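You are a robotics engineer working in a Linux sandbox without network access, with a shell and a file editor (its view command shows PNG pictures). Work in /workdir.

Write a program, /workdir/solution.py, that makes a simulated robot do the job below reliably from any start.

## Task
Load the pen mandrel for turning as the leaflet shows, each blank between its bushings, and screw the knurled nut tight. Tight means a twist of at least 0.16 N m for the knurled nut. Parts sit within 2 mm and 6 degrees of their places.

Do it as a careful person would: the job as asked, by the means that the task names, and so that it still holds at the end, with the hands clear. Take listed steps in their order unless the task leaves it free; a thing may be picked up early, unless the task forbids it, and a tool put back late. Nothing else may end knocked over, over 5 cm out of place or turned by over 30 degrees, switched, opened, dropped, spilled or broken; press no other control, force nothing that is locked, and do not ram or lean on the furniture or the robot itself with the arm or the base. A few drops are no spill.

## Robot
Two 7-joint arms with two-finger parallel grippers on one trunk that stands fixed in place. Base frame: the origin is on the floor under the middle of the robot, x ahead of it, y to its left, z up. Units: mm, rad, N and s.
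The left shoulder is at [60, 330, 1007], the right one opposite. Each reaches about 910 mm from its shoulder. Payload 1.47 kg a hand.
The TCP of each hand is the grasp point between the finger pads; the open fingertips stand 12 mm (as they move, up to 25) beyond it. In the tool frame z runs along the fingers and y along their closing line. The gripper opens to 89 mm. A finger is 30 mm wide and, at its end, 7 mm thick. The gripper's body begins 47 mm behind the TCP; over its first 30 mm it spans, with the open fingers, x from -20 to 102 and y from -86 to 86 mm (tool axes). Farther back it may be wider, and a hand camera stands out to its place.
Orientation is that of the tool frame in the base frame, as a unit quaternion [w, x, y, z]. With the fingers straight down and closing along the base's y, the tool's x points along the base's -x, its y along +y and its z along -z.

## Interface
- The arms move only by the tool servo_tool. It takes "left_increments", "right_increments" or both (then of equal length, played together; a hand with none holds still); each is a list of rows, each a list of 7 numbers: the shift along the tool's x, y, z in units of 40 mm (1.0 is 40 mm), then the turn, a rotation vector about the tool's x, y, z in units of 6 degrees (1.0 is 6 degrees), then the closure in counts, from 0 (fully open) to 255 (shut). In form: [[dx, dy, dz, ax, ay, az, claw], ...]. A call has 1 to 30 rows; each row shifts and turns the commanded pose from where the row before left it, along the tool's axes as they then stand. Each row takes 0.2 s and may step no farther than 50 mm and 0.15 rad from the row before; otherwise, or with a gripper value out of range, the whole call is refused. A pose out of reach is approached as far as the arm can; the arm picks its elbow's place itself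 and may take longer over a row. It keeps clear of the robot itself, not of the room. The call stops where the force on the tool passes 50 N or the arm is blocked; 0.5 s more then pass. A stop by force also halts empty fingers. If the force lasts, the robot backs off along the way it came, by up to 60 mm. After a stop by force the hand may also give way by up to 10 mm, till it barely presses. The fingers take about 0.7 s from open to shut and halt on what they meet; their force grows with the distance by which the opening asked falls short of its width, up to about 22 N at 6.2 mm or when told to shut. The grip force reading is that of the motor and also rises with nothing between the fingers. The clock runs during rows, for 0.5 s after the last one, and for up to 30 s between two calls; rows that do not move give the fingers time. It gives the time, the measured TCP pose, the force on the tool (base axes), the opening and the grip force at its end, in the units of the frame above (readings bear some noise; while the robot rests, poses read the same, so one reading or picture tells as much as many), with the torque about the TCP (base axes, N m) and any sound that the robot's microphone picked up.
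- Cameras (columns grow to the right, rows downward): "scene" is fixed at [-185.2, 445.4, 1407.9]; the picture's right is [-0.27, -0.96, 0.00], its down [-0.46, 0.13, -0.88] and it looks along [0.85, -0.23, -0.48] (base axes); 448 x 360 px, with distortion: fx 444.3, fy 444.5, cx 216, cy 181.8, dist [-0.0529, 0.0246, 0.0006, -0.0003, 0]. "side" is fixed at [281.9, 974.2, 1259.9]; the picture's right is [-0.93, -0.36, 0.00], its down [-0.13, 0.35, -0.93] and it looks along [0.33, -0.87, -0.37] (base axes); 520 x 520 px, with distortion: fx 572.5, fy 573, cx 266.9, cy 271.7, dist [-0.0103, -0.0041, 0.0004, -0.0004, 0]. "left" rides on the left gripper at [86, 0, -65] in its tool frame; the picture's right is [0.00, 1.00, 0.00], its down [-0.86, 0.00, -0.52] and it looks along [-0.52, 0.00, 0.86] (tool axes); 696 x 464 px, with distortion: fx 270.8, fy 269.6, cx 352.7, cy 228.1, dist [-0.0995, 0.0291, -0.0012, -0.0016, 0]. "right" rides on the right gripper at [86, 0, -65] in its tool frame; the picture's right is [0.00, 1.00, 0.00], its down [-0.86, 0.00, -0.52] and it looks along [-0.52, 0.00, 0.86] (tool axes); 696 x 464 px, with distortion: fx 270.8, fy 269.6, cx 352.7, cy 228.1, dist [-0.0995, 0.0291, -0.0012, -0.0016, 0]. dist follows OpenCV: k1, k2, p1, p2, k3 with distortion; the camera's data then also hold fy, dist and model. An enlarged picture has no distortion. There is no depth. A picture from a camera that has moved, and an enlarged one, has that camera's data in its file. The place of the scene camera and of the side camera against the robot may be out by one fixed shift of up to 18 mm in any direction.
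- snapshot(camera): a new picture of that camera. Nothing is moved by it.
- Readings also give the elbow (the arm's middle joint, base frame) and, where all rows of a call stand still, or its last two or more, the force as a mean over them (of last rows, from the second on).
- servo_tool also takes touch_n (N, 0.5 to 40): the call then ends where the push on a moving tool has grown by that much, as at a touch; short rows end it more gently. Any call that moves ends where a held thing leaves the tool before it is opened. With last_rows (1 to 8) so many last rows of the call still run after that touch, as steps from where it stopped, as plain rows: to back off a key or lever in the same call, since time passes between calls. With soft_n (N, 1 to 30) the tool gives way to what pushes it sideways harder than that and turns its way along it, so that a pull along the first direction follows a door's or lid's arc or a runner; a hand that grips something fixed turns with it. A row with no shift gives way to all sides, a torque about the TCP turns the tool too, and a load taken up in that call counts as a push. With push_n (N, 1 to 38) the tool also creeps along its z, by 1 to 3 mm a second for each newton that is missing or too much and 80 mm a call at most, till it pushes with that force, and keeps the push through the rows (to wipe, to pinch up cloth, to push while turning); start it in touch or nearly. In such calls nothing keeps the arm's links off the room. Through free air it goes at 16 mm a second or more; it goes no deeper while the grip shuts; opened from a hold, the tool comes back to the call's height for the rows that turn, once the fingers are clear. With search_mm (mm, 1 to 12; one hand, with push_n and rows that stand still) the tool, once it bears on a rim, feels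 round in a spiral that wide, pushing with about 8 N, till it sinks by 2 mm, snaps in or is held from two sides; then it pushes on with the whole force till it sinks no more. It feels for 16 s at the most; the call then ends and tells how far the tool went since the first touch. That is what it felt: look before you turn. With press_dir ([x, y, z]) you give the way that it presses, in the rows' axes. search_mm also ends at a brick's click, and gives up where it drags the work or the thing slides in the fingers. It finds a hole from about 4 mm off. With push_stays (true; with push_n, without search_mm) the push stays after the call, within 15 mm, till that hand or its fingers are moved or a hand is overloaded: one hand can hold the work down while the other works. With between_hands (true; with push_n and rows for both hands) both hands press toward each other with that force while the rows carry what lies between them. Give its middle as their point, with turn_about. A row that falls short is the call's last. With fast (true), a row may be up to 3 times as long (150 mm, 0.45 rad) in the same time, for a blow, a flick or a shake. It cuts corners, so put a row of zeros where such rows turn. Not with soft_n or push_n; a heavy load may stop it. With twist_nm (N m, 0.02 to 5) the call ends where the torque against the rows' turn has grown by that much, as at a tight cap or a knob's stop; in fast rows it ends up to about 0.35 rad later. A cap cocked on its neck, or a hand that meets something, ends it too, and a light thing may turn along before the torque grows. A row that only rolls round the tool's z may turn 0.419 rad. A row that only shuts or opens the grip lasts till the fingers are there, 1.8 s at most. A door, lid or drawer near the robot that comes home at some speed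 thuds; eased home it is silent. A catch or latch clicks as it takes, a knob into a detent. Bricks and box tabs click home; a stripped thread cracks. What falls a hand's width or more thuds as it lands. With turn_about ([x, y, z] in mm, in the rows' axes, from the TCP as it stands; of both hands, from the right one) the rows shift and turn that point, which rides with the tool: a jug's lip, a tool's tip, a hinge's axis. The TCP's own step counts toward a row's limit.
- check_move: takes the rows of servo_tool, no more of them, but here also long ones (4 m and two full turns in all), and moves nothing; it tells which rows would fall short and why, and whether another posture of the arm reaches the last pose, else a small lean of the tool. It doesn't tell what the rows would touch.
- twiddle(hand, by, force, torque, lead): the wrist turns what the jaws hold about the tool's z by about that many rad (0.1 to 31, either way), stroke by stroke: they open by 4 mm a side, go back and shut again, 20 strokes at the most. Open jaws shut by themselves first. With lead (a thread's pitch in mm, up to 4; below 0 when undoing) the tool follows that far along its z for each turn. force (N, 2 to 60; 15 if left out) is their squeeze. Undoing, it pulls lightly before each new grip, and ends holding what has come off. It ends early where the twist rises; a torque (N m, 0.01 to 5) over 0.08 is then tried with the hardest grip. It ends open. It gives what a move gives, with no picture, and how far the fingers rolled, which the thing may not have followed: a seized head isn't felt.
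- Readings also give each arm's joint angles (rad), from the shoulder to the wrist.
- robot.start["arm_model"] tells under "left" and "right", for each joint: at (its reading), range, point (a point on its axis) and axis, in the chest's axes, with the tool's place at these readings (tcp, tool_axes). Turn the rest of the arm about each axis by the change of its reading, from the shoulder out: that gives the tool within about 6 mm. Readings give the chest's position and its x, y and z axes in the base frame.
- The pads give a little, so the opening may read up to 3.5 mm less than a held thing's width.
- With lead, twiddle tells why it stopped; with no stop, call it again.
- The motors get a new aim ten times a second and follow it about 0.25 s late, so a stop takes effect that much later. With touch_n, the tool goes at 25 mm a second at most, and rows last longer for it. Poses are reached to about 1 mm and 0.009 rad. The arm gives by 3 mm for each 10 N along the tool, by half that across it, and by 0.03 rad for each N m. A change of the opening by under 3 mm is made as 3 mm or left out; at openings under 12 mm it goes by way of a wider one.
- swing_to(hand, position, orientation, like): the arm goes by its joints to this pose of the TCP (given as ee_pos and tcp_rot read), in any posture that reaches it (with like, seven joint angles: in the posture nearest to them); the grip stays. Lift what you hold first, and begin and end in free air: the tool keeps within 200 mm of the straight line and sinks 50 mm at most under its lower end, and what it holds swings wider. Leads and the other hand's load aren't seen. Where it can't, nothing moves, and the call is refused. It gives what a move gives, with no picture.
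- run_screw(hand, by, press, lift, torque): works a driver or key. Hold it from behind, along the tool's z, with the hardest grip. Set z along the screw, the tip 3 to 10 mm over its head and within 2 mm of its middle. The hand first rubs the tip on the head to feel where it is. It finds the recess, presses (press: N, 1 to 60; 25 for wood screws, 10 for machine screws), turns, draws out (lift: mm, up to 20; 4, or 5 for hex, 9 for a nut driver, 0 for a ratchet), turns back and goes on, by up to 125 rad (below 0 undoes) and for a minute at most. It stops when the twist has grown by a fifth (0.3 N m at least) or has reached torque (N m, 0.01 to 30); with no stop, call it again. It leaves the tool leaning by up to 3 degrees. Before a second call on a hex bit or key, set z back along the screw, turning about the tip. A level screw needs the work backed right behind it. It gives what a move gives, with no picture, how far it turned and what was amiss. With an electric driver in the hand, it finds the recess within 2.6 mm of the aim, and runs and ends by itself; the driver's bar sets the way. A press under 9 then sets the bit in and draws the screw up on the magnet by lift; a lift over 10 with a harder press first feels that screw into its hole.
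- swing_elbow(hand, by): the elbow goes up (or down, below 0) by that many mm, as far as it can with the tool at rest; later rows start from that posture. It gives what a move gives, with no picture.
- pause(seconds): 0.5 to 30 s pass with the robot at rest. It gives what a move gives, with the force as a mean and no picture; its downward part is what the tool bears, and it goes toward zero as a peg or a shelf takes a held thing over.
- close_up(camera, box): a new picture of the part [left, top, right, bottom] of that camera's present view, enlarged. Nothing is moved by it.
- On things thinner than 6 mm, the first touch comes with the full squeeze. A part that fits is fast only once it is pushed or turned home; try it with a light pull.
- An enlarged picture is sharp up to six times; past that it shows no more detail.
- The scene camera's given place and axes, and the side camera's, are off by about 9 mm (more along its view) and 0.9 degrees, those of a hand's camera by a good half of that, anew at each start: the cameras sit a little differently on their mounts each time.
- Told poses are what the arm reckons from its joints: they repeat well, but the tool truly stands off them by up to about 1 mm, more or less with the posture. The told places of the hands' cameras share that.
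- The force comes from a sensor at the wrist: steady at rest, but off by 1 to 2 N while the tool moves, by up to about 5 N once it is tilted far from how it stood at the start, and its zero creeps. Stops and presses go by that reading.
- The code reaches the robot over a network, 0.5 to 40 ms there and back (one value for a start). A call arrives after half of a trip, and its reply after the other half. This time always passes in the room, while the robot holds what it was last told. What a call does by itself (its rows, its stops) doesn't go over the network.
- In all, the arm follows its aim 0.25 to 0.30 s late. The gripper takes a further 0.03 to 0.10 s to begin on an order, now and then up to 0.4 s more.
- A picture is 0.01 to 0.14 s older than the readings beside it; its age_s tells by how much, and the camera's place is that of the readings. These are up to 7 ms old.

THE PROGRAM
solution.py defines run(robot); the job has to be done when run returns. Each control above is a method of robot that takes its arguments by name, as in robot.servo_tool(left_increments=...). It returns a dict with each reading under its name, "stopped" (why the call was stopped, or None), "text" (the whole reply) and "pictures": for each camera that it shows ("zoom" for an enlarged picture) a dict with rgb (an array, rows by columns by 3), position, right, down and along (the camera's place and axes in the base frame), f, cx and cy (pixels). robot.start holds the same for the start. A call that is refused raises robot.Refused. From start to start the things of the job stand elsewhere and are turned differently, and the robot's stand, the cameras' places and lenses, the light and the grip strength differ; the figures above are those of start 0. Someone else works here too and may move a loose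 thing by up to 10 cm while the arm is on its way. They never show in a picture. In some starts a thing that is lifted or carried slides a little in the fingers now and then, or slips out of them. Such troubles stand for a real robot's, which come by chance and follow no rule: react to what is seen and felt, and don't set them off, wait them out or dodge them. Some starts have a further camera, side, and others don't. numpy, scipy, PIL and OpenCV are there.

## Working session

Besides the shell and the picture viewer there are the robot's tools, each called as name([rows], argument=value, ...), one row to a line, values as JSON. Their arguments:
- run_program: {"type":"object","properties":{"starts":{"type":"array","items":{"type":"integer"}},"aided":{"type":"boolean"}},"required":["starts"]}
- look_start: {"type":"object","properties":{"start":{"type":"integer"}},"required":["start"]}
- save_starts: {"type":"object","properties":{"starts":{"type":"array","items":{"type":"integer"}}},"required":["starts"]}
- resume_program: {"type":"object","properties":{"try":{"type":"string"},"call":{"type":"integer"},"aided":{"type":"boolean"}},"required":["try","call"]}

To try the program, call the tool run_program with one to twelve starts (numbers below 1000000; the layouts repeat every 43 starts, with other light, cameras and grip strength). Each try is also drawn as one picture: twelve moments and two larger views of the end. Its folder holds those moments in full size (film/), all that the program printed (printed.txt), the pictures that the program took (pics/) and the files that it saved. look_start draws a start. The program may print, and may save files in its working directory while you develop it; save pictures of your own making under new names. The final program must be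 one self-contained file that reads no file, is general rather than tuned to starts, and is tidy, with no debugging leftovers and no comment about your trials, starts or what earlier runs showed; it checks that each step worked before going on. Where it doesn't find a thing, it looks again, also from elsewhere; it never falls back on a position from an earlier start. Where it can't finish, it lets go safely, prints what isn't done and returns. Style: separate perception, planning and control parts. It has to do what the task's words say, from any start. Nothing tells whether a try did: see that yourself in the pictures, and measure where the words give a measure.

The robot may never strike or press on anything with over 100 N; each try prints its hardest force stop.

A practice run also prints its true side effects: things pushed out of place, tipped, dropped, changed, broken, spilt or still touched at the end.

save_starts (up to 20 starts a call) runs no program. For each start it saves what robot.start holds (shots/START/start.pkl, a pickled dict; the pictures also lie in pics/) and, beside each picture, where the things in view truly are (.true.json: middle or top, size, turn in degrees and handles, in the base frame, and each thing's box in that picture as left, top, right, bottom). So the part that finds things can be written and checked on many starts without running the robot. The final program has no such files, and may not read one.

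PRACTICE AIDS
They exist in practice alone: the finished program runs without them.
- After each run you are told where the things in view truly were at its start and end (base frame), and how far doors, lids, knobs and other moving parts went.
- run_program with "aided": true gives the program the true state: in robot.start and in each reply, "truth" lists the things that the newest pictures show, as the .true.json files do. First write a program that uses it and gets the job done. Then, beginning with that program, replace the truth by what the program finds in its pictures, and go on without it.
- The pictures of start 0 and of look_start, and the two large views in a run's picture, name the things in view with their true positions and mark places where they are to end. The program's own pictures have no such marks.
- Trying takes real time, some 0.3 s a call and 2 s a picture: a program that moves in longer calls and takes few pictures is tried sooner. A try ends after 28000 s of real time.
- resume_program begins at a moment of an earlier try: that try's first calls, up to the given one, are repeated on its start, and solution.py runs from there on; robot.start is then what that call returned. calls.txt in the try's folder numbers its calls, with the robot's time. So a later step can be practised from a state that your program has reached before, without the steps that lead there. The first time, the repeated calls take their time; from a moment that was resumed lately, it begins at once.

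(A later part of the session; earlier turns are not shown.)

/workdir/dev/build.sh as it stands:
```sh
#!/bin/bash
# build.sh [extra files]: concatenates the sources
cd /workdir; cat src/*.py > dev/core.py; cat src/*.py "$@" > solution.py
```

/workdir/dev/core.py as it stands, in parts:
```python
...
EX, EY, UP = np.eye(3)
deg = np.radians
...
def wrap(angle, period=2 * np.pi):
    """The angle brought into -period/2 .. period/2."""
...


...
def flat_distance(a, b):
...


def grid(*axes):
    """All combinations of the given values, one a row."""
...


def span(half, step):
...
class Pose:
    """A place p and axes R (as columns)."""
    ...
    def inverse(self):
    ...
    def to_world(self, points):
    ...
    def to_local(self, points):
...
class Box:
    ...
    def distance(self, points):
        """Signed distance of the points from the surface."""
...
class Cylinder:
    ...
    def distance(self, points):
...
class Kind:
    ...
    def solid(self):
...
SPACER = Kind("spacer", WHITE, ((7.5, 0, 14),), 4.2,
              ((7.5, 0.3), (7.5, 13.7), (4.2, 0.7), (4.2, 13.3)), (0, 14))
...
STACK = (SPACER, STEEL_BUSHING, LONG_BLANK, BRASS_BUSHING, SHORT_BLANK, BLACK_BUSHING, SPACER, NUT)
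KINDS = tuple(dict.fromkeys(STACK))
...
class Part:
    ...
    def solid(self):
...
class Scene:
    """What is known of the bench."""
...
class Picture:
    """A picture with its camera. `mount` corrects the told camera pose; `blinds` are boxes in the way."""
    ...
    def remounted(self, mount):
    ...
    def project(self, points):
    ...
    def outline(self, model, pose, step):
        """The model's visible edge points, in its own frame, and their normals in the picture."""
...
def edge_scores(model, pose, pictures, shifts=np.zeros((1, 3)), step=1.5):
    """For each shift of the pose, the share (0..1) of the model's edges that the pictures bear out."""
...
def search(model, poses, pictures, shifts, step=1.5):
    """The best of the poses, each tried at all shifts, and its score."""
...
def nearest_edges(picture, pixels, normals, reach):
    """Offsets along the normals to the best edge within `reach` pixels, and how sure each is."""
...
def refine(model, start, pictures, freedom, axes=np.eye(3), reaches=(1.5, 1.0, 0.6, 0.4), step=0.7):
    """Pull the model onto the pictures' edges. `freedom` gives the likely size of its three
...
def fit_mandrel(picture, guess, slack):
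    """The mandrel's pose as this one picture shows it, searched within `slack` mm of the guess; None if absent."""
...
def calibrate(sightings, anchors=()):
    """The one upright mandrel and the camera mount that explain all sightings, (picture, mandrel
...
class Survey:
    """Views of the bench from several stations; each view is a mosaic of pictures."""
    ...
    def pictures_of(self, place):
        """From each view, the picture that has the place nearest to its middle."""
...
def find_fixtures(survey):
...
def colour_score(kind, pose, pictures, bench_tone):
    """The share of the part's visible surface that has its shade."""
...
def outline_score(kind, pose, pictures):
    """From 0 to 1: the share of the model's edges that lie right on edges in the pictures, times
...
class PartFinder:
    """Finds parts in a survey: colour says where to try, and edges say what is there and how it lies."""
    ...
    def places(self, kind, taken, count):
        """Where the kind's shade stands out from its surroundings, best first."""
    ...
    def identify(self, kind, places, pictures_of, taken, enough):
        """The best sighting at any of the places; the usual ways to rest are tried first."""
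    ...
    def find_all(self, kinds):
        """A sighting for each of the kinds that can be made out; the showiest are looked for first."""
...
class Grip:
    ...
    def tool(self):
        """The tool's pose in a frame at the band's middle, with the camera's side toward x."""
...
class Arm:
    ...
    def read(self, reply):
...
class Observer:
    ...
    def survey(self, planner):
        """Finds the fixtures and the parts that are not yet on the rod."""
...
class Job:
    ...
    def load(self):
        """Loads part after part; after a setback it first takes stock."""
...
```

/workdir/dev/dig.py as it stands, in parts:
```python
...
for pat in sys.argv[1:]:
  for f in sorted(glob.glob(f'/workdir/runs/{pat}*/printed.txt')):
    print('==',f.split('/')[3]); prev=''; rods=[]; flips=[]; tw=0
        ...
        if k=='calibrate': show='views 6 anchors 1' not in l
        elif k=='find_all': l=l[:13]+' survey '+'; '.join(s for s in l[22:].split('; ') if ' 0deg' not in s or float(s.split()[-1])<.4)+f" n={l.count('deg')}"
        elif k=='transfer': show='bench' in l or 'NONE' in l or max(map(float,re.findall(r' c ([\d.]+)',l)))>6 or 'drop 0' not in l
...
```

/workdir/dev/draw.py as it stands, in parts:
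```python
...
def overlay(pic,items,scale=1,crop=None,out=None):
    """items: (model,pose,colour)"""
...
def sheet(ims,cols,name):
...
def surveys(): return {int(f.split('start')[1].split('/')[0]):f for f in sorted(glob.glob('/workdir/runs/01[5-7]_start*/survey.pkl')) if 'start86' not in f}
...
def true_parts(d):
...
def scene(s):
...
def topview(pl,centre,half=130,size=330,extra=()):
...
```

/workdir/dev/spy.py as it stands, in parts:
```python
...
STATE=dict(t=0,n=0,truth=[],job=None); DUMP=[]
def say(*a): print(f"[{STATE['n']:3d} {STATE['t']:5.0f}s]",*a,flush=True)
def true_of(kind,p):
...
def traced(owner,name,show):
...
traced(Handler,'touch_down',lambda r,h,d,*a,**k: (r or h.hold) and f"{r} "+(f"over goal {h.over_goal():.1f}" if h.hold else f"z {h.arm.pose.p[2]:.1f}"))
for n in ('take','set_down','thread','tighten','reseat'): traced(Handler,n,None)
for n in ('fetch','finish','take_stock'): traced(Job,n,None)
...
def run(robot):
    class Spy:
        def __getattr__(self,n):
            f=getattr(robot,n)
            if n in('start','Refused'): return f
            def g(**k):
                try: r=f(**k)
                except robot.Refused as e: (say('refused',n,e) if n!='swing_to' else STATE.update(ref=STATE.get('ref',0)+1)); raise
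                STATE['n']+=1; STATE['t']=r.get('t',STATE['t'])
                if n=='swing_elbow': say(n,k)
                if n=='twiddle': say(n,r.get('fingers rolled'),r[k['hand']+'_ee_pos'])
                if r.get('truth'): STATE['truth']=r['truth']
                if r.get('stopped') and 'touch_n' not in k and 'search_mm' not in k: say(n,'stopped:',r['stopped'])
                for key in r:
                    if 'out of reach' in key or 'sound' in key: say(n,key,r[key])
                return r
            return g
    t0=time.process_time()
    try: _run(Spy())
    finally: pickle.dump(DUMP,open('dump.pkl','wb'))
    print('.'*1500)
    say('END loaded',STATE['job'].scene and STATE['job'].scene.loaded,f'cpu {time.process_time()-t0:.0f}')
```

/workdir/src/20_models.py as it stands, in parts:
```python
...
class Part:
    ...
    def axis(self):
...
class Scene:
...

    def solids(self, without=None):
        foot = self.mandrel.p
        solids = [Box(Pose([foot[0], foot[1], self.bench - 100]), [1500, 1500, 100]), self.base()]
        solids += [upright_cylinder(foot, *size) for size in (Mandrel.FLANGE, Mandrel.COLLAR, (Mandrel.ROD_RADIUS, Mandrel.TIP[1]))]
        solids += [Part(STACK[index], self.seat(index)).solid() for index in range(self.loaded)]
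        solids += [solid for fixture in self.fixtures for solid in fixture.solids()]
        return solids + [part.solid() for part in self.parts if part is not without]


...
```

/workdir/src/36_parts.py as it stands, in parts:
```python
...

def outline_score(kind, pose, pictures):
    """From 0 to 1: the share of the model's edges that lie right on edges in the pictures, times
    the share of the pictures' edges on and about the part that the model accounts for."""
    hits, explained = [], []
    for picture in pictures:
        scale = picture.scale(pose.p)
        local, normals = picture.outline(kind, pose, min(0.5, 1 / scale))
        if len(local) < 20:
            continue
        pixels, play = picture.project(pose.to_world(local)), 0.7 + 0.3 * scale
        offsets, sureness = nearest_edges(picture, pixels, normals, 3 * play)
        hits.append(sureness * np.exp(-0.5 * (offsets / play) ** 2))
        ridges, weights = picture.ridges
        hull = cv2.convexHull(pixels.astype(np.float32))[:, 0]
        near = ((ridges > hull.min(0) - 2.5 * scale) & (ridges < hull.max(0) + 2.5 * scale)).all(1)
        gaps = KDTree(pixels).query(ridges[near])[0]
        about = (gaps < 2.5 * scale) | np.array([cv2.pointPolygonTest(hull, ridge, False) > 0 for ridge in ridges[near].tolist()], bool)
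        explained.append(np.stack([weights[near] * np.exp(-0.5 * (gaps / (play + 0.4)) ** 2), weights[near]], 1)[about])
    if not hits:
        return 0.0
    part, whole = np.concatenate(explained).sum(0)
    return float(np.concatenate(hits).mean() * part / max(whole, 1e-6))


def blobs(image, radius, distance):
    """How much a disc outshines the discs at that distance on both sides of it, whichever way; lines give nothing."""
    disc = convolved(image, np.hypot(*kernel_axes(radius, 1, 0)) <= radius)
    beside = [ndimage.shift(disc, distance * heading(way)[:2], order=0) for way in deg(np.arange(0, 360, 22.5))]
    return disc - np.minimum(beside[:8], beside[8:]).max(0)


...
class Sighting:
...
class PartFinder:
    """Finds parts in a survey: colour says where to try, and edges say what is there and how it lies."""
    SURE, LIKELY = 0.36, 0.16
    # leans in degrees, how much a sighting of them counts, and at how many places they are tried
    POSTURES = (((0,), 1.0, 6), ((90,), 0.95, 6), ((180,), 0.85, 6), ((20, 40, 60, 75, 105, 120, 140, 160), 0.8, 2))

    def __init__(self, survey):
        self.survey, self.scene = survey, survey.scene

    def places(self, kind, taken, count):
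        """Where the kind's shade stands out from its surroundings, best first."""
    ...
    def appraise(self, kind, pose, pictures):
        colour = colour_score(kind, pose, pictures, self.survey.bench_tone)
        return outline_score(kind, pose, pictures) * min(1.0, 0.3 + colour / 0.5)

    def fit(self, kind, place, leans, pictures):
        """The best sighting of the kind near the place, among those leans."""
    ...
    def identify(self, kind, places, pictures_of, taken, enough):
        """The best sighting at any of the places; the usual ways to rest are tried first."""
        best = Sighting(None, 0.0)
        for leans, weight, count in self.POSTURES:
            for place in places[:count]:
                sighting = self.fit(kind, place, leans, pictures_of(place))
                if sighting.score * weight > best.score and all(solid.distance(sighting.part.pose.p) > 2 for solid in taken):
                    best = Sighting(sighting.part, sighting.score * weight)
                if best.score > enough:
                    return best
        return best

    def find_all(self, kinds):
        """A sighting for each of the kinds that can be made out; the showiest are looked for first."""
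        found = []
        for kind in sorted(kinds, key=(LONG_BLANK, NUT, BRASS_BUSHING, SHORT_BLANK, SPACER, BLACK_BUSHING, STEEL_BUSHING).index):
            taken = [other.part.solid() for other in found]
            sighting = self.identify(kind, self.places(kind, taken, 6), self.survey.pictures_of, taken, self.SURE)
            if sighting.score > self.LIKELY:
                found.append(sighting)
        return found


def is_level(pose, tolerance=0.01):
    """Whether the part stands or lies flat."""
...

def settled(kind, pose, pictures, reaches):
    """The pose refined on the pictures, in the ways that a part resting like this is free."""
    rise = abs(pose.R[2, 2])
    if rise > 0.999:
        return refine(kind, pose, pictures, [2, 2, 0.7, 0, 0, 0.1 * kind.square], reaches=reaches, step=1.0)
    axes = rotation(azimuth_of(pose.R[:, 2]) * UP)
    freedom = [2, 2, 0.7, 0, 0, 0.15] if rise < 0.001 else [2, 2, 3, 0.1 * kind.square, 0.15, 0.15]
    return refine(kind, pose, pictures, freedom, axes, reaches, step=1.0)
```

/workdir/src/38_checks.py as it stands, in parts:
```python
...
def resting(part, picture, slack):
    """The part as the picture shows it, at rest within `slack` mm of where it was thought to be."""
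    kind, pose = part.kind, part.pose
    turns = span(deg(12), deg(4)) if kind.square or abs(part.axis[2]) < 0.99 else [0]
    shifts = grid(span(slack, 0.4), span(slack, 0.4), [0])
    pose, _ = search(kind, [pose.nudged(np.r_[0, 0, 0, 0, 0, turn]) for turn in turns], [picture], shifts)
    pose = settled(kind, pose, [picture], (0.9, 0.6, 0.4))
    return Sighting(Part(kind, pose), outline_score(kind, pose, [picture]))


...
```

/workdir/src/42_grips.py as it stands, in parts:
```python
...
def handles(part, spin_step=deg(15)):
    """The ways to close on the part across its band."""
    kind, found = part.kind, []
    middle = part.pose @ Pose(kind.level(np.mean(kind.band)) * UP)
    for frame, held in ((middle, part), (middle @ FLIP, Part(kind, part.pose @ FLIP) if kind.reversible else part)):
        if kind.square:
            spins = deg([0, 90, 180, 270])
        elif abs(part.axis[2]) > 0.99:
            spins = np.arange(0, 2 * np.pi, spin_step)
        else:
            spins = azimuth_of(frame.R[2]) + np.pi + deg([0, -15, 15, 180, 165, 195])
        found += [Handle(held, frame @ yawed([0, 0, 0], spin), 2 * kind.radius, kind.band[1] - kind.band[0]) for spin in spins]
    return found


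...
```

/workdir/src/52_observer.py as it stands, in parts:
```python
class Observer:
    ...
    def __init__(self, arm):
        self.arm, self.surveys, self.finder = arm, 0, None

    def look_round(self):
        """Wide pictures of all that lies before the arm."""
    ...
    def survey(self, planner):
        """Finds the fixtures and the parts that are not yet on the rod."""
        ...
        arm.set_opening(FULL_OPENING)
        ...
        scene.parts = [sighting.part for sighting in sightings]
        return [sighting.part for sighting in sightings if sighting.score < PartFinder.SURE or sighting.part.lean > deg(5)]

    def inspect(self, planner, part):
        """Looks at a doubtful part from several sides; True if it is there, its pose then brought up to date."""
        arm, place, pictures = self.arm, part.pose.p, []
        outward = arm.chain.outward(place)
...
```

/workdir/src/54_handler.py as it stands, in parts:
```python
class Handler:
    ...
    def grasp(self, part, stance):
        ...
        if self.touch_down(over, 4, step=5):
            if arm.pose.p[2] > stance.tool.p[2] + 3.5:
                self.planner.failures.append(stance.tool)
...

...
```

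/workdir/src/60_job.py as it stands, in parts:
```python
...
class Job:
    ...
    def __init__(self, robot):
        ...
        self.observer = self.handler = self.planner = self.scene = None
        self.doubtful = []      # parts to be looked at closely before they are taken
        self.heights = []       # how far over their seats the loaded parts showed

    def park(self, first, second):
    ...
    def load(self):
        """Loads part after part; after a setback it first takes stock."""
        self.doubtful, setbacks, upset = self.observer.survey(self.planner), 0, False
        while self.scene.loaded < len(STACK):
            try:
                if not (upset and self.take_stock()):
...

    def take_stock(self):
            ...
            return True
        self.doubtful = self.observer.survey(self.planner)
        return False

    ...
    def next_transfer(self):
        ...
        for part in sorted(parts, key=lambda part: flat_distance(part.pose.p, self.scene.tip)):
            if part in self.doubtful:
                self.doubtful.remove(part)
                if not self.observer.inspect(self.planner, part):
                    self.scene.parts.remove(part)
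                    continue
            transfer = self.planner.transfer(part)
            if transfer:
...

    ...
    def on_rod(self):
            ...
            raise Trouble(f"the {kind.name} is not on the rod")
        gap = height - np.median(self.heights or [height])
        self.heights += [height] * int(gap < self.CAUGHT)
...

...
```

View /workdir/v/n1.png

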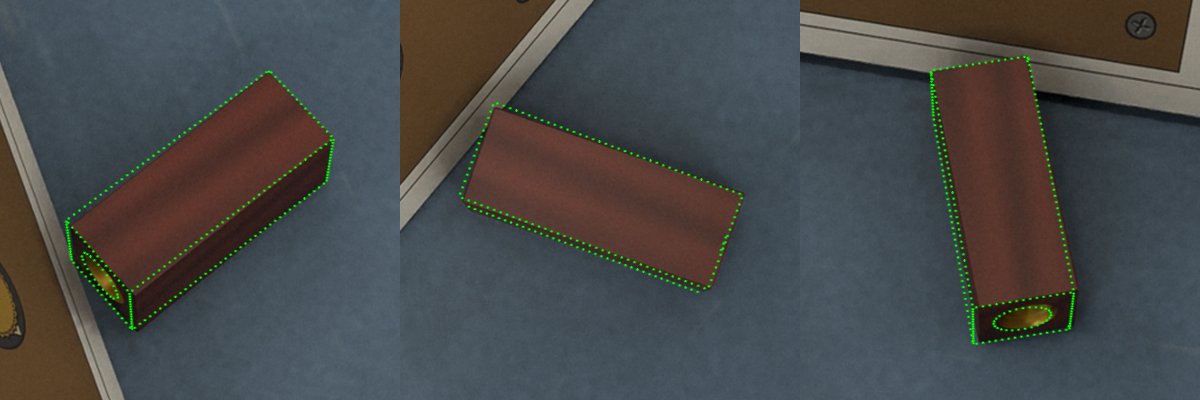

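```bash
cd /workdir && cat > dev/t_margin.py <<'E'
import sys,time; sys.path.insert(0,'/workdir/dev')
from draw import *
import core,collections
mode=sys.argv[1]
if mode=='al':
    def appraise(self,kind,pose,pictures):
        colour=colour_score(kind,pose,pictures,self.survey.bench_tone)
        sc=[outline_score(kind,refine(kind,pose,[q],[0.25,0.25,0,0,0,0],q.camera.R,(1.2,0.8),1.0),[q]) for q in pictures]
        sc=[s for s in sc if s>0]
        return (np.mean(sc) if sc else 0)*min(1.0,0.3+colour/0.5)
    PartFinder.appraise=appraise
PartFinder.LIKELY=0.0
T=collections.defaultdict(list); Fa=collections.defaultdict(list)
for s in list(surveys())[::2]:
    d=load(s); sc=Scene(d['M']); sv=Survey(d['views'],sc); sc.fixtures=find_fixtures(sv)
    pf=PartFinder(sv); F=pf.find_all(STACK); P=true_parts(d)
    for f in F:
        c=[p for p in P if p.kind is f.part.kind]
        ok=not c or min(np.linalg.norm(p.pose.p-f.part.pose.p) for p in c)<7
        T[f.part.kind.name].append(round(f.score,2)*(1 if ok else -1))
    taken=[f.part.solid() for f in F]
    for k in KINDS: Fa[k.name].append(round(pf.identify(k,pf.places(k,taken,6),sv.pictures_of,taken,1).score,2))
for k in KINDS: print(mode,k.name[:6],np.sort(T[k.name])[:6],'false',np.sort(Fa[k.name])[-5:])
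E
export OMP_NUM_THREADS=1 OPENBLAS_NUM_THREADS=1; (time python3 dev/t_margin.py base > /tmp/m1.txt) 2>&1 | grep real & (time python3 dev/t_margin.py al > /tmp/m2.txt) 2>&1 | grep real; wait; cat /tmp/m1.txt /tmp/m2.txt
```

```text
Still running in the background as job /tmp/bash_jobs.1000/c406e70e82af (pid 5965).
```

```bash
cat /tmp/bash_jobs.1000/c406e70e82af/stdout
```

```text
real	10m39.250s
real	11m20.533s
base spacer [0.34 0.43 0.48 0.5  0.51 0.51] false [0.15 0.15 0.16 0.18 0.19]
base steel  [0.34 0.38 0.39 0.42 0.43 0.44] false [0.21 0.23 0.24 0.25 0.25]
base long b [0.33 0.38 0.4  0.46 0.48 0.52] false [0.11 0.11 0.11 0.13 0.13]
base brass  [0.32 0.33 0.37 0.4  0.44 0.44] false [0.13 0.14 0.14 0.15 0.16]
base short  [0.36 0.37 0.39 0.5  0.54 0.55] false [0.13 0.13 0.14 0.15 0.23]
base black  [0.3  0.34 0.42 0.43 0.44 0.46] false [0.17 0.17 0.18 0.18 0.2 ]
base knurle [0.43 0.44 0.48 0.51 0.51 0.53] false [0.13 0.14 0.14 0.15 0.21]
al spacer [0.39 0.49 0.52 0.53 0.56 0.56] false [0.15 0.15 0.16 0.18 0.2 ]
al steel  [0.37 0.38 0.4  0.43 0.44 0.45] false [0.21 0.23 0.25 0.25 0.25]
al long b [0.39 0.42 0.43 0.5  0.53 0.54] false [0.12 0.13 0.14 0.15 0.15]
al brass  [0.34 0.35 0.37 0.43 0.44 0.45] false [0.14 0.14 0.14 0.15 0.16]
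al short  [0.36 0.43 0.44 0.52 0.55 0.57] false [0.13 0.14 0.14 0.15 0.23]
al black  [0.34 0.35 0.43 0.43 0.49 0.49] false [0.19 0.19 0.19 0.2  0.2 ]
al knurle [0.45 0.47 0.49 0.51 0.51 0.52] false [0.13 0.14 0.15 0.15 0.21]
```

```bash
cd /workdir && python3 - <<'E'
def sub(f,a,b):
    s=open(f).read(); assert s.count(a)==1,(f,a,s.count(a)); open(f,'w').write(s.replace(a,b))
sub('src/36_parts.py','''        colour = colour_score(kind, pose, pictures, self.survey.bench_tone)
        return outline_score(kind, pose, pictures) * min(1.0, 0.3 + colour / 0.5)
''','''        """How well the pictures bear out the part; each of them may be a little out of line."""
        colour = colour_score(kind, pose, pictures, self.survey.bench_tone)
        aligned = [refine(kind, pose, [picture], [0.25, 0.25, 0, 0, 0, 0], picture.camera.R, (1.2, 0.8), 1.0) for picture in pictures]
        outlines = list(filter(None, map(outline_score, [kind] * len(pictures), aligned, pictures)))
        return float(np.mean(outlines or [0.0])) * min(1.0, 0.3 + colour / 0.5)
''')
s=open('src/36_parts.py').read()
a=s.index('def outline_score'); b=s.index('def blobs')
s=s[:a]+'''def outline_score(kind, pose, picture):
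    """From 0 to 1: the share of the model's edges that lie right on edges in the picture, times
    the share of the picture's edges on and about the part that the model accounts for."""
    scale = picture.scale(pose.p)
    local, normals = picture.outline(kind, pose, min(0.5, 1 / scale))
    if len(local) < 20:
        return 0.0
    pixels, play = picture.project(pose.to_world(local)), 0.7 + 0.3 * scale
    offsets, sureness = nearest_edges(picture, pixels, normals, 3 * play)
    hits = sureness * np.exp(-0.5 * (offsets / play) ** 2)
    ridges, weights = picture.ridges
    hull = cv2.convexHull(pixels.astype(np.float32))[:, 0]
    near = ((ridges > hull.min(0) - 2.5 * scale) & (ridges < hull.max(0) + 2.5 * scale)).all(1)
    gaps = KDTree(pixels).query(ridges[near])[0]
    inside = np.array([cv2.pointPolygonTest(hull, ridge, False) > 0 for ridge in ridges[near].tolist()], bool)
    weights = weights[near] * (inside | (gaps < 2.5 * scale))
    return float(hits.mean() * (weights @ np.exp(-0.5 * (gaps / (play + 0.4)) ** 2)) / max(weights.sum(), 1e-6))


'''+s[b:]
s=s.replace('SURE, LIKELY = 0.36, 0.16','SURE, LIKELY, POSSIBLE = 0.38, 0.24, 0.16').replace('if sighting.score > self.LIKELY:','if sighting.score > self.POSSIBLE:')
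open('src/36_parts.py','w').write(s)
s=open('src/38_checks.py').read().replace('outline_score(kind, pose, [picture])','outline_score(kind, pose, picture)'); open('src/38_checks.py','w').write(s)
sub('src/52_observer.py','''        self.arm, self.surveys, self.finder = arm, 0, None
''','''        self.arm, self.surveys, self.finder = arm, 0, None
        self.unconfirmed = {}   # the survey's score for each part that has not been looked at since
''')
sub('src/52_observer.py','''        return [sighting.part for sighting in sightings if sighting.score < PartFinder.SURE or sighting.part.lean > deg(5)]

    def inspect(self, planner, part):
        """Looks at a doubtful part from several sides; True if it is there, its pose then brought up to date."""
''','''        self.unconfirmed = {sighting.part: sighting.score for sighting in sightings}

    def confirm(self, planner, part):
        """Whether the part is there; one that was unclear or does not stand upright is inspected first."""
        score = self.unconfirmed.pop(part, None)
        if score is None or (score > PartFinder.SURE and part.lean < deg(5)):
            return True
        return self.inspect(planner, part) or score > PartFinder.SURE

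    def inspect(self, planner, part):
        """Looks at a part from several sides; True if it is made out, its pose then brought up to date."""
''')
sub('src/60_job.py','''        self.doubtful = []      # parts to be looked at closely before they are taken
        self.heights = []       # how far over their seats the loaded parts showed
''','''        self.heights = [0.0]    # how far over their seats the collar and the loaded parts showed
''')
sub('src/60_job.py','''        self.doubtful, setbacks, upset = self.observer.survey(self.planner), 0, False
''','''        self.observer.survey(self.planner)
        setbacks, upset = 0, False
''')
sub('src/60_job.py','        self.doubtful = self.observer.survey(self.planner)\n','        self.observer.survey(self.planner)\n')
sub('src/60_job.py','''            if part in self.doubtful:
                self.doubtful.remove(part)
                if not self.observer.inspect(self.planner, part):
                    self.scene.parts.remove(part)
                    continue
''','''            if not self.observer.confirm(self.planner, part):
                self.scene.parts.remove(part)
                continue
''')
sub('src/60_job.py','np.median(self.heights or [height])','np.median(self.heights)')
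sub('src/54_handler.py','stance.tool.p[2] + 3.5','stance.tool.p[2] + 4.5')
sub('dev/spy.py','''def say(*a): print(f"[{STATE['n']:3d} {STATE['t']:5.0f}s]",*a,flush=True)''','''def say(*a): print(f"[{STATE['n']:3d} {STATE['t']:5.0f}s]",*a,file=open('log.txt','a'))''')
sub('dev/spy.py',"    print('.'*1500)\n","")
sub('dev/spy.py',"for n in ('take','set_down'","traced(Job,'report',lambda r,j,why:str(why))\nfor n in ('take','set_down'")
sub('dev/dig.py','printed.txt','log.txt')
sub('dev/dig.py','float(s.split()[-1])<.4','float(s.split()[-1])<.38')
E
sed -i 's/PartFinder.LIKELY=0.0/PartFinder.POSSIBLE=0.0/' dev/t_parts.py dev/t_margin.py; dev/build.sh dev/spy.py; export OMP_NUM_THREADS=1; python3 dev/t_parts.py 106 122 & python3 dev/t_plan.py 91 122 127 128 94 100 ; wait
```

```text
106  4.0s |lon 0.54 |knu 0.51 |bra 0.47 |sho 0.58 |spa 0.71 |spa 0.73 |bla 0.43 |ste 0.45
    91 spacer tilt 45 az 91 c 5.2 w 15+5 -> rod tilt 45 az -43 c 4.1 drop 45
    91 steel bushing tilt 0 az 2 c 0.8 w 14+16 -> bench lean 0 tilt -0 az 14 c 0.1 drop 0
91 9.2/45 1.0/0 1.0/0 0.4/0 1.0/0 0.2/0 4.6/0 0.2/0 13s
    122 spacer NONE
122 NONE 1.8/0 1.5/0 0.8/0 0.5/0 0.3/0 0.8/0 0.4/0 8s
    127 spacer tilt 0 az -40 c 6.8 w 15+7 -> bench lean 0 tilt -0 az -10 c 0.1 drop 0
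127 0.7/0 1.1/0 1.5/0 0.4/0 1.0/0 0.3/0 0.1/0 0.4/0 6s
122 21.7s |lon 0.39 |knu 0.47 |bra 0.35 |sho 0.36 |spa 0.61 |spa 0.39 **5mm 15d |bla 0.35 |ste 0.37
128 1.7/0 2.8/0 1.2/0 0.7/0 1.0/0 0.3/0 0.5/0 0.4/0 9s
94 3.5/6 1.9/0 0.9/0 0.4/0 0.8/0 0.2/0 0.4/0 0.3/0 5s
100 6.8/0 2.5/0 1.9/0 0.9/0 0.7/0 0.3/0 0.8/0 0.4/0 10s
```

```bash
cd /workdir && cat > /tmp/n7.py <<'E'
import sys; sys.path.insert(0,'/workdir/dev')
from draw import *
pl=scene(122); sc=pl.scene
part=min([p for p in sc.parts if p.kind is SPACER],key=lambda p:flat_distance(p.pose.p,sc.mandrel.p))
print(sc.mandrel.to_local(part.pose.p),np.degrees(part.lean),sc.bench)
d=load(122); 
sv=Survey(d['views'],Scene(d['M']))
ims=[overlay(q,[(SPACER,part.pose,(0,255,0))],crop=(part.pose.p,30),out=330) for q in sv.pictures_of(part.pose.p-20*UP)]
ims.append(topview(pl,part.pose.p,100))
sheet(ims,4,'n1.png')
print([ (p.kind.name,sc.mandrel.to_local(p.pose.p)) for p in true_parts(d) if p.kind is SPACER])
E
python3 /tmp/n7.py
```

```text
[-0.12 72.01 -7.37] 15.389338287877049 727.0237037114458
[('spacer', array([-289.27, -123.73,  -11.  ])), ('spacer', array([ -1.5,  69.7, -11. ]))]
```

View /workdir/v/n1.png

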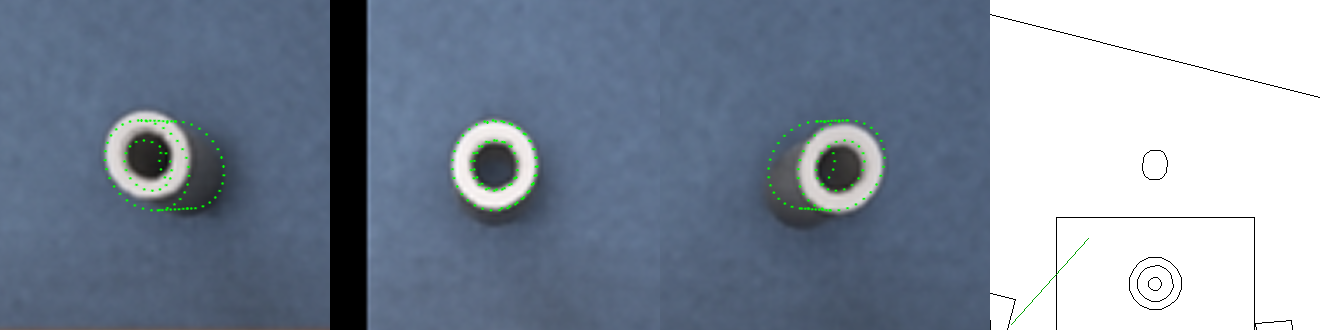

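```bash
cd /workdir && cat > /tmp/n8.py <<'E'
import sys; sys.path.insert(0,'/workdir/dev')
from draw import *
for f in ('031_start122','031_start177','031_start128'):
    d=pickle.load(open(f'/workdir/runs/{f}/cal.pkl','rb')); S=[(Picture(s),Pose(p,R)) for s,p,R in d['s']]; A=[(Picture(s),k,v) for s,k,v in d['a']]; M=Pose(*d['M'])
    M,m=calibrate(S,A); print(f,M.p)
    for s in d['extra']:
        q=fit_mandrel(Picture(s),M,16)
        if q and flat_distance(q.p,M.p)<30: S.append((Picture(s),q))
    for p,q in S:
        r=p.remounted(m); P=r.camera@(p.camera.inverse()@q)
        print('   eye',(r.eye-M.p).round(),'foot',P.p-M.p,'tip',P.to_world([0,0,193.4])-M.to_world([0,0,193.4]),'yaw %.2f'%np.degrees(wrap(P.yaw-M.yaw)),'score %.2f'%edge_scores(Mandrel,q,[p])[0])
    for p,k,v in A:
        r=p.remounted(m); print('   anchor',r.camera.to_local(r.camera.to_world(p.camera.to_local(v)))-r.camera.to_local(k))
E
python3 /tmp/n8.py
```

```text
031_start122 [664.7  310.14 745.6 ]
   eye [ 46.   1. 400.] foot [0.78 0.63 1.26] tip [-0.75 -0.1   1.24] yaw -0.00 score 0.89
   eye [-25. -24. 402.] foot [-0.05 -0.38  0.87] tip [-0.38 -0.45  0.88] yaw -0.14 score 0.89
   eye [-55.  -7. 397.] foot [-0.03 -0.33  0.83] tip [-0.57 -1.1   0.84] yaw 0.05 score 0.88
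   eye [-22.  25. 397.] foot [ 0.22  0.83 -0.25] tip [-0.34 -0.44 -0.25] yaw 0.21 score 0.89
   eye [ 31. -56. 387.] foot [0.04 0.03 0.58] tip [-1.01 -0.23  0.59] yaw -0.01 score 0.87
   eye [ 33.  73. 394.] foot [0.72 0.77 0.25] tip [-0.72 -0.37  0.25] yaw 0.00 score 0.83
   eye [-167.  151.  389.] foot [-1.08  0.24 -2.22] tip [ 0.73 -3.04 -2.25] yaw 0.27 score 0.76
   eye [-178. -139.  389.] foot [-1.05 -2.51  3.34] tip [-1.37 -2.77  3.33] yaw -0.20 score 0.85
   eye [-62.   2. 445.] foot [ 0.56 -0.23  1.28] tip [-0.33 -0.9   1.29] yaw 0.01 score 0.89
   anchor [[-0.13 -1.15 -0.36]
 [-0.07 -0.98 -0.66]]
031_start177 [663.8  310.62 744.31]
   eye [ 36.  -3. 395.] foot [ 0.2  -0.91  0.24] tip [-0.2  -0.44  0.27] yaw 0.09 score 0.88
   eye [-23. -30. 397.] foot [-0.15 -0.16 -0.34] tip [-0.01 -0.26 -0.34] yaw -0.09 score 0.87
   eye [-52.   5. 394.] foot [-0.    0.45 -0.11] tip [ 0.09  0.54 -0.1 ] yaw 0.01 score 0.88
   eye [-14.  29. 396.] foot [-0.2  -0.08 -0.07] tip [-0.02  0.02 -0.06] yaw 0.05 score 0.88
   eye [ 32. -57. 393.] foot [0.31 0.03 0.94] tip [-0.11  0.82  0.94] yaw -0.01 score 0.87
   eye [ 30.  56. 394.] foot [ 0.21  0.24 -0.  ] tip [-0.32 -0.35 -0.02] yaw -0.04 score 0.85
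   eye [-166.  155.  380.] foot [-0.34 -0.2   1.65] tip [ 0.16 -0.37  1.66] yaw 0.03 score 0.81
   eye [-182. -136.  380.] foot [ 0.24 -0.36  0.79] tip [1.19 0.37 0.82] yaw -0.12 score 0.85
   eye [-67.   8. 438.] foot [-0.24 -0.28  1.16] tip [-0.12 -0.03  1.13] yaw 0.07 score 0.86
   anchor [[ 0.03 -0.39 -0.34]
 [ 0.   -0.33 -0.43]]
031_start128 [ 688.46 -249.    750.15]
   eye [ 28.   9. 403.] foot [-0.04  0.12 -1.1 ] tip [-0.31 -0.77 -1.1 ] yaw -0.01 score 0.88
   eye [-12. -30. 398.] foot [ 0.03  0.01 -0.67] tip [ 0.24  0.26 -0.69] yaw 0.04 score 0.88
   eye [-56.  -6. 396.] foot [ 0.21 -0.25 -0.45] tip [ 0.34 -1.18 -0.47] yaw 0.05 score 0.87
   eye [-18.  28. 398.] foot [ 0.15  0.54 -1.07] tip [-0.13 -0.64 -1.09] yaw 0.02 score 0.88
   eye [ 48. -61. 391.] foot [-0.33  0.23 -1.09] tip [-1.05 -0.41 -1.08] yaw -0.05 score 0.84
   eye [ 29.  73. 392.] foot [-0.05  0.04 -1.46] tip [-0.48 -0.62 -1.45] yaw -0.02 score 0.81
   eye [-197.  124.  394.] foot [-0.79 -0.02 -1.04] tip [-0.06 -1.9  -1.02] yaw -0.05 score 0.81
   eye [-157. -171.  394.] foot [-0.01 -0.82 -0.06] tip [ 0.74 -0.53 -0.05] yaw 0.02 score 0.78
   eye [-65.  -9. 453.] foot [-0.08  0.45 -1.05] tip [ 0.38 -0.34 -1.04] yaw 0.07 score 0.87
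   anchor [[-0.39 -0.2  -2.56]
 [-0.36 -0.34 -2.33]]
```

```bash
cd /workdir && python3 - <<'E'
def sub(f,a,b):
    s=open(f).read(); assert s.count(a)==1,(f,a,s.count(a)); open(f,'w').write(s.replace(a,b))
sub('src/36_parts.py','''        aligned = [refine(kind, pose, [picture], [0.25, 0.25, 0, 0, 0, 0], picture.camera.R, (1.2, 0.8), 1.0) for picture in pictures]
        outlines = list(filter(None, map(outline_score, [kind] * len(pictures), aligned, pictures)))
        return float(np.mean(outlines or [0.0])) * min(1.0, 0.3 + colour / 0.5)
''','''        outlines = [outline_score(kind, aligned(kind, pose, picture), picture) for picture in pictures]
        return float(np.mean([score for score in outlines if score] or [0.0])) * min(1.0, 0.3 + colour / 0.5)

    def could_rest(self, part, taken):
        """Whether the part is level, or has something to lean on."""
        props = self.scene.fixed_solids()[1:] + taken
        return is_level(part.pose) or any(solid.distance(part.pose.p) < part.kind.diagonal / 2 + 3 for solid in props)
''')
sub('src/36_parts.py','''                sighting = self.fit(kind, place, leans, pictures_of(place))
                if sighting.score * weight > best.score and all(solid.distance(sighting.part.pose.p) > 2 for solid in taken):
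                    best = Sighting(sighting.part, sighting.score * weight)
''','''                sighting = self.fit(kind, place, leans, pictures_of(place))
                if sighting.part and all(solid.distance(sighting.part.pose.p) > 2 for solid in taken):
                    sighting.score *= weight if self.could_rest(sighting.part, taken) else 0.7 * weight
                    best = max(best, sighting, key=lambda other: other.score)
''')
sub('src/36_parts.py','''def settled(kind''','''def aligned(kind, pose, picture):
    """The pose shifted a little across the line of sight, to where this one picture has it."""
    axes = picture.camera.R
    pose, _ = search(kind, [pose], [picture], grid(span(1.6, 0.4), span(1.6, 0.4), [0]) @ axes.T)
    return refine(kind, pose, [picture], [0.25, 0.25, 0, 0, 0, 0], axes, (0.8,), 1.0)


def settled(kind''')
sub('src/20_models.py','''    def solids(self, without=None):
        foot = self.mandrel.p
''','''    def fixed_solids(self):
        """All but the loose parts; the bench comes first."""
        foot = self.mandrel.p
''')
sub('src/20_models.py','''        solids += [solid for fixture in self.fixtures for solid in fixture.solids()]
        return solids + [part.solid() for part in self.parts if part is not without]
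''','''        return solids + [solid for fixture in self.fixtures for solid in fixture.solids()]

    def solids(self, without=None):
        return self.fixed_solids() + [part.solid() for part in self.parts if part is not without]
''')
sub('src/42_grips.py','elif abs(part.axis[2]) > 0.99:','elif abs(part.axis[2]) > 0.87:')
E
dev/build.sh dev/spy.py; export OMP_NUM_THREADS=1; sed -i 's/^for s in list(surveys())\[::2\]:/for s in map(int,sys.argv[2:]):/' dev/t_margin.py; python3 dev/t_margin.py base 122 113 87 > /tmp/m1.txt & python3 dev/t_margin.py base 128 130 94  >/tmp/m2.txt; wait; cat /tmp/m1.txt /tmp/m2.txt; python3 dev/t_parts.py 122
```

```text
base spacer [0.49 0.55 0.56 0.62 0.66 0.7 ] false [0.12 0.13 0.16]
base steel  [0.47 0.47 0.47] false [0.19 0.2  0.21]
base long b [0.55 0.6  0.6 ] false [0.1  0.11 0.13]
base brass  [0.46 0.5  0.5 ] false [0.14 0.15 0.15]
base short  [0.58 0.59 0.61] false [0.1  0.12 0.14]
base black  [0.36 0.6  0.62] false [0.13 0.18 0.18]
base knurle [0.49 0.57 0.57] false [0.12 0.14 0.2 ]
base spacer [0.35 0.44 0.5  0.51 0.52 0.56] false [0.14 0.16 0.16]
base steel  [0.42 0.45 0.5 ] false [0.2  0.2  0.26]
base long b [0.53 0.54 0.61] false [0.09 0.1  0.12]
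base brass  [0.38 0.48 0.51] false [0.12 0.15 0.15]
base short  [0.46 0.56 0.63] false [0.1  0.12 0.14]
base black  [0.37 0.46 0.64] false [0.18 0.19 0.2 ]
base knurle [0.54 0.54 0.57] false [0.1  0.12 0.2 ]
122  3.9s |lon 0.55 |knu 0.57 |bra 0.50 |sho 0.61 |spa 0.49 |spa 0.62 |bla 0.62 |ste 0.47
```

run_program(starts=[213,210,186,194,176,183,208,192], aided=true)

```text
start 213: the program ran to its end; ended at 883 s after 667 calls; force stops 0; side effects: none; picture: runs/032_start213/film.png
truly, at the start (base frame, mm): spacer middle [742.0, -199.0, 737.0], turned -3.0 degrees; steel bushing middle [558.0, -8.0, 754.0], turned -67.0 degrees; long pen blank middle [651.0, -295.0, 759.0], turned 114.0 degrees; brass bushing middle [578.0, -54.0, 758.0], turned -67.0 degrees; short pen blank middle [643.0, -428.0, 769.0], turned -59.0 degrees; black bushing middle [603.0, -79.0, 754.0], turned 110.0 degrees; spacer middle [760.0, 9.0, 737.0], turned 177.0 degrees; knurled nut middle [645.0, -79.0, 752.0], turned -67.0 degrees; bushing board middle [602.0, -43.0, 743.0], turned -67.0 degrees
truly, at the end (base frame, mm): spacer middle [688.0, -199.0, 771.0], turned -25.0 degrees; steel bushing middle [688.0, -200.0, 787.0], turned -160.0 degrees; long pen blank middle [688.0, -200.0, 819.0], turned -89.0 degrees; brass bushing middle [688.0, -200.0, 854.0], turned -88.0 degrees; short pen blank middle [688.0, -200.0, 884.0], turned 90.0 degrees; black bushing middle [688.0, -200.0, 910.0], turned 78.0 degrees; spacer middle [1098.0, 60.0, 737.0], turned 26.0 degrees; knurled nut middle [645.0, -79.0, 752.0], turned -67.0 degrees
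Not done: the spacer cannot be found. Still to be fitted: spacer, knurled nut.

start 210: the program ran to its end; ended at 608 s after 290 calls; force stops 0; side effects: none; picture: runs/032_start210/film.png
truly, at the start (base frame, mm): spacer middle [596.0, -71.0, 737.0], turned 9.0 degrees; steel bushing middle [656.0, -18.0, 754.0], turned 177.0 degrees; long pen blank middle [751.0, -278.0, 741.0], turned -15.0 degrees; brass bushing middle [664.0, -86.0, 758.0], turned -87.0 degrees; short pen blank middle [701.0, -407.0, 769.0], turned -114.0 degrees; black bushing middle [667.0, -136.0, 754.0], turned -87.0 degrees; spacer middle [611.0, -228.0, 737.0], turned -140.0 degrees; knurled nut middle [719.0, -133.0, 752.0], turned -87.0 degrees
truly, at the end (base frame, mm): spacer middle [688.0, -250.0, 927.0], turned -21.0 degrees; steel bushing middle [688.0, -250.0, 787.0], turned -147.0 degrees; long pen blank middle [688.0, -249.0, 819.0], turned -90.0 degrees; brass bushing middle [688.0, -250.0, 854.0], turned -90.0 degrees; short pen blank middle [688.0, -250.0, 884.0], turned -90.0 degrees; black bushing middle [688.0, -250.0, 910.0], turned -89.0 degrees; spacer middle [688.0, -250.0, 771.0], turned -139.0 degrees; knurled nut middle [688.0, -250.0, 942.0], turned 146.0 degrees
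The mandrel is loaded and its nut is tight.

start 186: the program ran to its end; ended at 592 s after 277 calls; force stops 0; side effects: none; picture: runs/032_start186/film.png
truly, at the start (base frame, mm): spacer middle [462.0, 317.0, 737.0], turned -104.0 degrees; steel bushing middle [491.0, 432.0, 754.0], turned -56.0 degrees; long pen blank middle [709.0, 228.0, 759.0], turned -5.0 degrees; brass bushing middle [519.0, 391.0, 758.0], turned -56.0 degrees; short pen blank middle [891.0, 173.0, 769.0], turned -169.0 degrees; black bushing middle [548.0, 349.0, 754.0], turned -56.0 degrees; spacer middle [678.0, 384.0, 737.0], turned -77.0 degrees; knurled nut middle [590.0, 379.0, 752.0], turned -56.0 degrees
truly, at the end (base frame, mm): spacer middle [664.0, 310.0, 927.0], turned -117.0 degrees; steel bushing middle [663.0, 310.0, 787.0], turned -59.0 degrees; long pen blank middle [663.0, 310.0, 819.0], turned -46.0 degrees; brass bushing middle [663.0, 310.0, 854.0], turned -83.0 degrees; short pen blank middle [664.0, 310.0, 884.0], turned 135.0 degrees; black bushing middle [664.0, 310.0, 910.0], turned -70.0 degrees; spacer middle [664.0, 310.0, 771.0], turned -1.0 degrees; knurled nut middle [663.0, 310.0, 942.0], turned 160.0 degrees
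The mandrel is loaded and its nut is tight.

start 194: the program ran to its end; ended at 638 s after 323 calls; force stops 0; side effects: none; picture: runs/032_start194/film.png
truly, at the start (base frame, mm): spacer middle [720.0, 28.0, 737.0], turned 129.0 degrees; steel bushing middle [554.0, -86.0, 754.0], turned -27.0 degrees; long pen blank middle [717.0, -386.0, 774.0], turned -11.0 degrees; brass bushing middle [558.0, -121.0, 758.0], turned -84.0 degrees; short pen blank middle [676.0, -430.0, 769.0], turned 178.0 degrees; black bushing middle [563.0, -171.0, 754.0], turned -84.0 degrees; spacer middle [767.0, -330.0, 737.0], turned 49.0 degrees; knurled nut middle [615.0, -166.0, 752.0], turned -84.0 degrees
truly, at the end (base frame, mm): spacer middle [688.0, -250.0, 771.0], turned 127.0 degrees; steel bushing middle [688.0, -250.0, 787.0], turned 57.0 degrees; long pen blank middle [688.0, -250.0, 819.0], turned -90.0 degrees; brass bushing middle [688.0, -250.0, 854.0], turned -113.0 degrees; short pen blank middle [688.0, -250.0, 884.0], turned 180.0 degrees; black bushing middle [688.0, -250.0, 910.0], turned -85.0 degrees; spacer middle [688.0, -250.0, 927.0], turned 49.0 degrees; knurled nut middle [688.0, -250.0, 942.0], turned 146.0 degrees
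The mandrel is loaded and its nut is tight.

start 176: the program ran to its end; ended at 543 s after 262 calls; force stops 0; side effects: none; picture: runs/032_start176/film.png
truly, at the start (base frame, mm): spacer middle [669.0, 76.0, 737.0], turned 120.0 degrees; steel bushing middle [683.0, 7.0, 754.0], turned -73.0 degrees; long pen blank middle [612.0, -212.0, 774.0], turned 57.0 degrees; brass bushing middle [697.0, -41.0, 758.0], turned -73.0 degrees; short pen blank middle [585.0, -309.0, 769.0], turned -38.0 degrees; black bushing middle [711.0, -89.0, 754.0], turned -73.0 degrees; spacer middle [568.0, 44.0, 737.0], turned 13.0 degrees; knurled nut middle [761.0, -74.0, 752.0], turned -73.0 degrees
truly, at the end (base frame, mm): spacer middle [688.0, -200.0, 927.0], turned 90.0 degrees; steel bushing middle [688.0, -200.0, 787.0], turned -107.0 degrees; long pen blank middle [688.0, -200.0, 819.0], turned 90.0 degrees; brass bushing middle [688.0, -200.0, 854.0], turned -107.0 degrees; short pen blank middle [688.0, -200.0, 884.0], turned 0.0 degrees; black bushing middle [688.0, -200.0, 910.0], turned -73.0 degrees; spacer middle [688.0, -200.0, 771.0], turned -76.0 degrees; knurled nut middle [688.0, -200.0, 942.0], turned 157.0 degrees
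The mandrel is loaded and its nut is tight.

start 183: the program ran to its end; ended at 616 s after 303 calls; force stops 0; side effects: none; picture: runs/032_start183/film.png
truly, at the start (base frame, mm): spacer middle [590.0, 334.0, 737.0], turned 57.0 degrees; steel bushing middle [471.0, 463.0, 754.0], turned -127.0 degrees; long pen blank middle [719.0, 212.0, 741.0], turned 179.0 degrees; brass bushing middle [494.0, 423.0, 758.0], turned -41.0 degrees; short pen blank middle [713.0, 85.0, 769.0], turned -84.0 degrees; black bushing middle [532.0, 390.0, 754.0], turned -41.0 degrees; spacer middle [635.0, 451.0, 737.0], turned 6.0 degrees; knurled nut middle [566.0, 430.0, 752.0], turned -41.0 degrees
truly, at the end (base frame, mm): spacer middle [663.0, 309.0, 927.0], turned -109.0 degrees; steel bushing middle [663.0, 310.0, 787.0], turned -113.0 degrees; long pen blank middle [663.0, 310.0, 819.0], turned -135.0 degrees; brass bushing middle [663.0, 310.0, 854.0], turned -93.0 degrees; short pen blank middle [663.0, 309.0, 884.0], turned -135.0 degrees; black bushing middle [663.0, 310.0, 910.0], turned -55.0 degrees; spacer middle [664.0, 310.0, 771.0], turned 49.0 degrees; knurled nut middle [663.0, 310.0, 942.0], turned 175.0 degrees
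The mandrel is loaded and its nut is tight.

start 208: the program ran to its end; ended at 690 s after 341 calls; force stops 0; side effects: none; picture: runs/032_start208/film.png
truly, at the start (base frame, mm): spacer middle [373.0, 429.0, 737.0], turned -44.0 degrees; steel bushing middle [469.0, 429.0, 754.0], turned -58.0 degrees; long pen blank middle [691.0, 235.0, 759.0], turned -130.0 degrees; brass bushing middle [497.0, 404.0, 758.0], turned -93.0 degrees; short pen blank middle [846.0, 141.0, 769.0], turned -16.0 degrees; black bushing middle [522.0, 344.0, 754.0], turned -58.0 degrees; spacer middle [713.0, 361.0, 737.0], turned 77.0 degrees; knurled nut middle [566.0, 371.0, 752.0], turned -58.0 degrees
truly, at the end (base frame, mm): spacer middle [664.0, 309.0, 927.0], turned -51.0 degrees; steel bushing middle [664.0, 310.0, 787.0], turned -59.0 degrees; long pen blank middle [664.0, 310.0, 819.0], turned 134.0 degrees; brass bushing middle [664.0, 310.0, 854.0], turned -133.0 degrees; short pen blank middle [664.0, 310.0, 884.0], turned -45.0 degrees; black bushing middle [663.0, 310.0, 910.0], turned -74.0 degrees; spacer middle [663.0, 310.0, 771.0], turned 94.0 degrees; knurled nut middle [663.0, 310.0, 942.0], turned 157.0 degrees
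The mandrel is loaded and its nut is tight.

start 192: the program ran to its end; ended at 565 s after 290 calls; force stops 0; side effects: none; picture: runs/032_start192/film.png
truly, at the start (base frame, mm): spacer middle [549.0, -256.0, 737.0], turned -132.0 degrees; steel bushing middle [610.0, -21.0, 754.0], turned -72.0 degrees; long pen blank middle [637.0, -376.0, 759.0], turned -44.0 degrees; brass bushing middle [626.0, -69.0, 758.0], turned -72.0 degrees; short pen blank middle [606.0, -474.0, 769.0], turned -106.0 degrees; black bushing middle [641.0, -116.0, 754.0], turned -72.0 degrees; spacer middle [557.0, -191.0, 737.0], turned 164.0 degrees; knurled nut middle [706.0, -111.0, 752.0], turned 97.0 degrees; bushing board middle [650.0, -61.0, 743.0], turned -72.0 degrees
truly, at the end (base frame, mm): spacer middle [688.0, -250.0, 771.0], turned -131.0 degrees; steel bushing middle [688.0, -250.0, 787.0], turned -105.0 degrees; long pen blank middle [688.0, -250.0, 819.0], turned 0.0 degrees; brass bushing middle [688.0, -250.0, 854.0], turned -107.0 degrees; short pen blank middle [688.0, -250.0, 884.0], turned -90.0 degrees; black bushing middle [688.0, -250.0, 910.0], turned -71.0 degrees; spacer middle [688.0, -250.0, 927.0], turned 131.0 degrees; knurled nut middle [688.0, -250.0, 942.0], turned -35.0 degrees
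The mandrel is loaded and its nut is tight.
```

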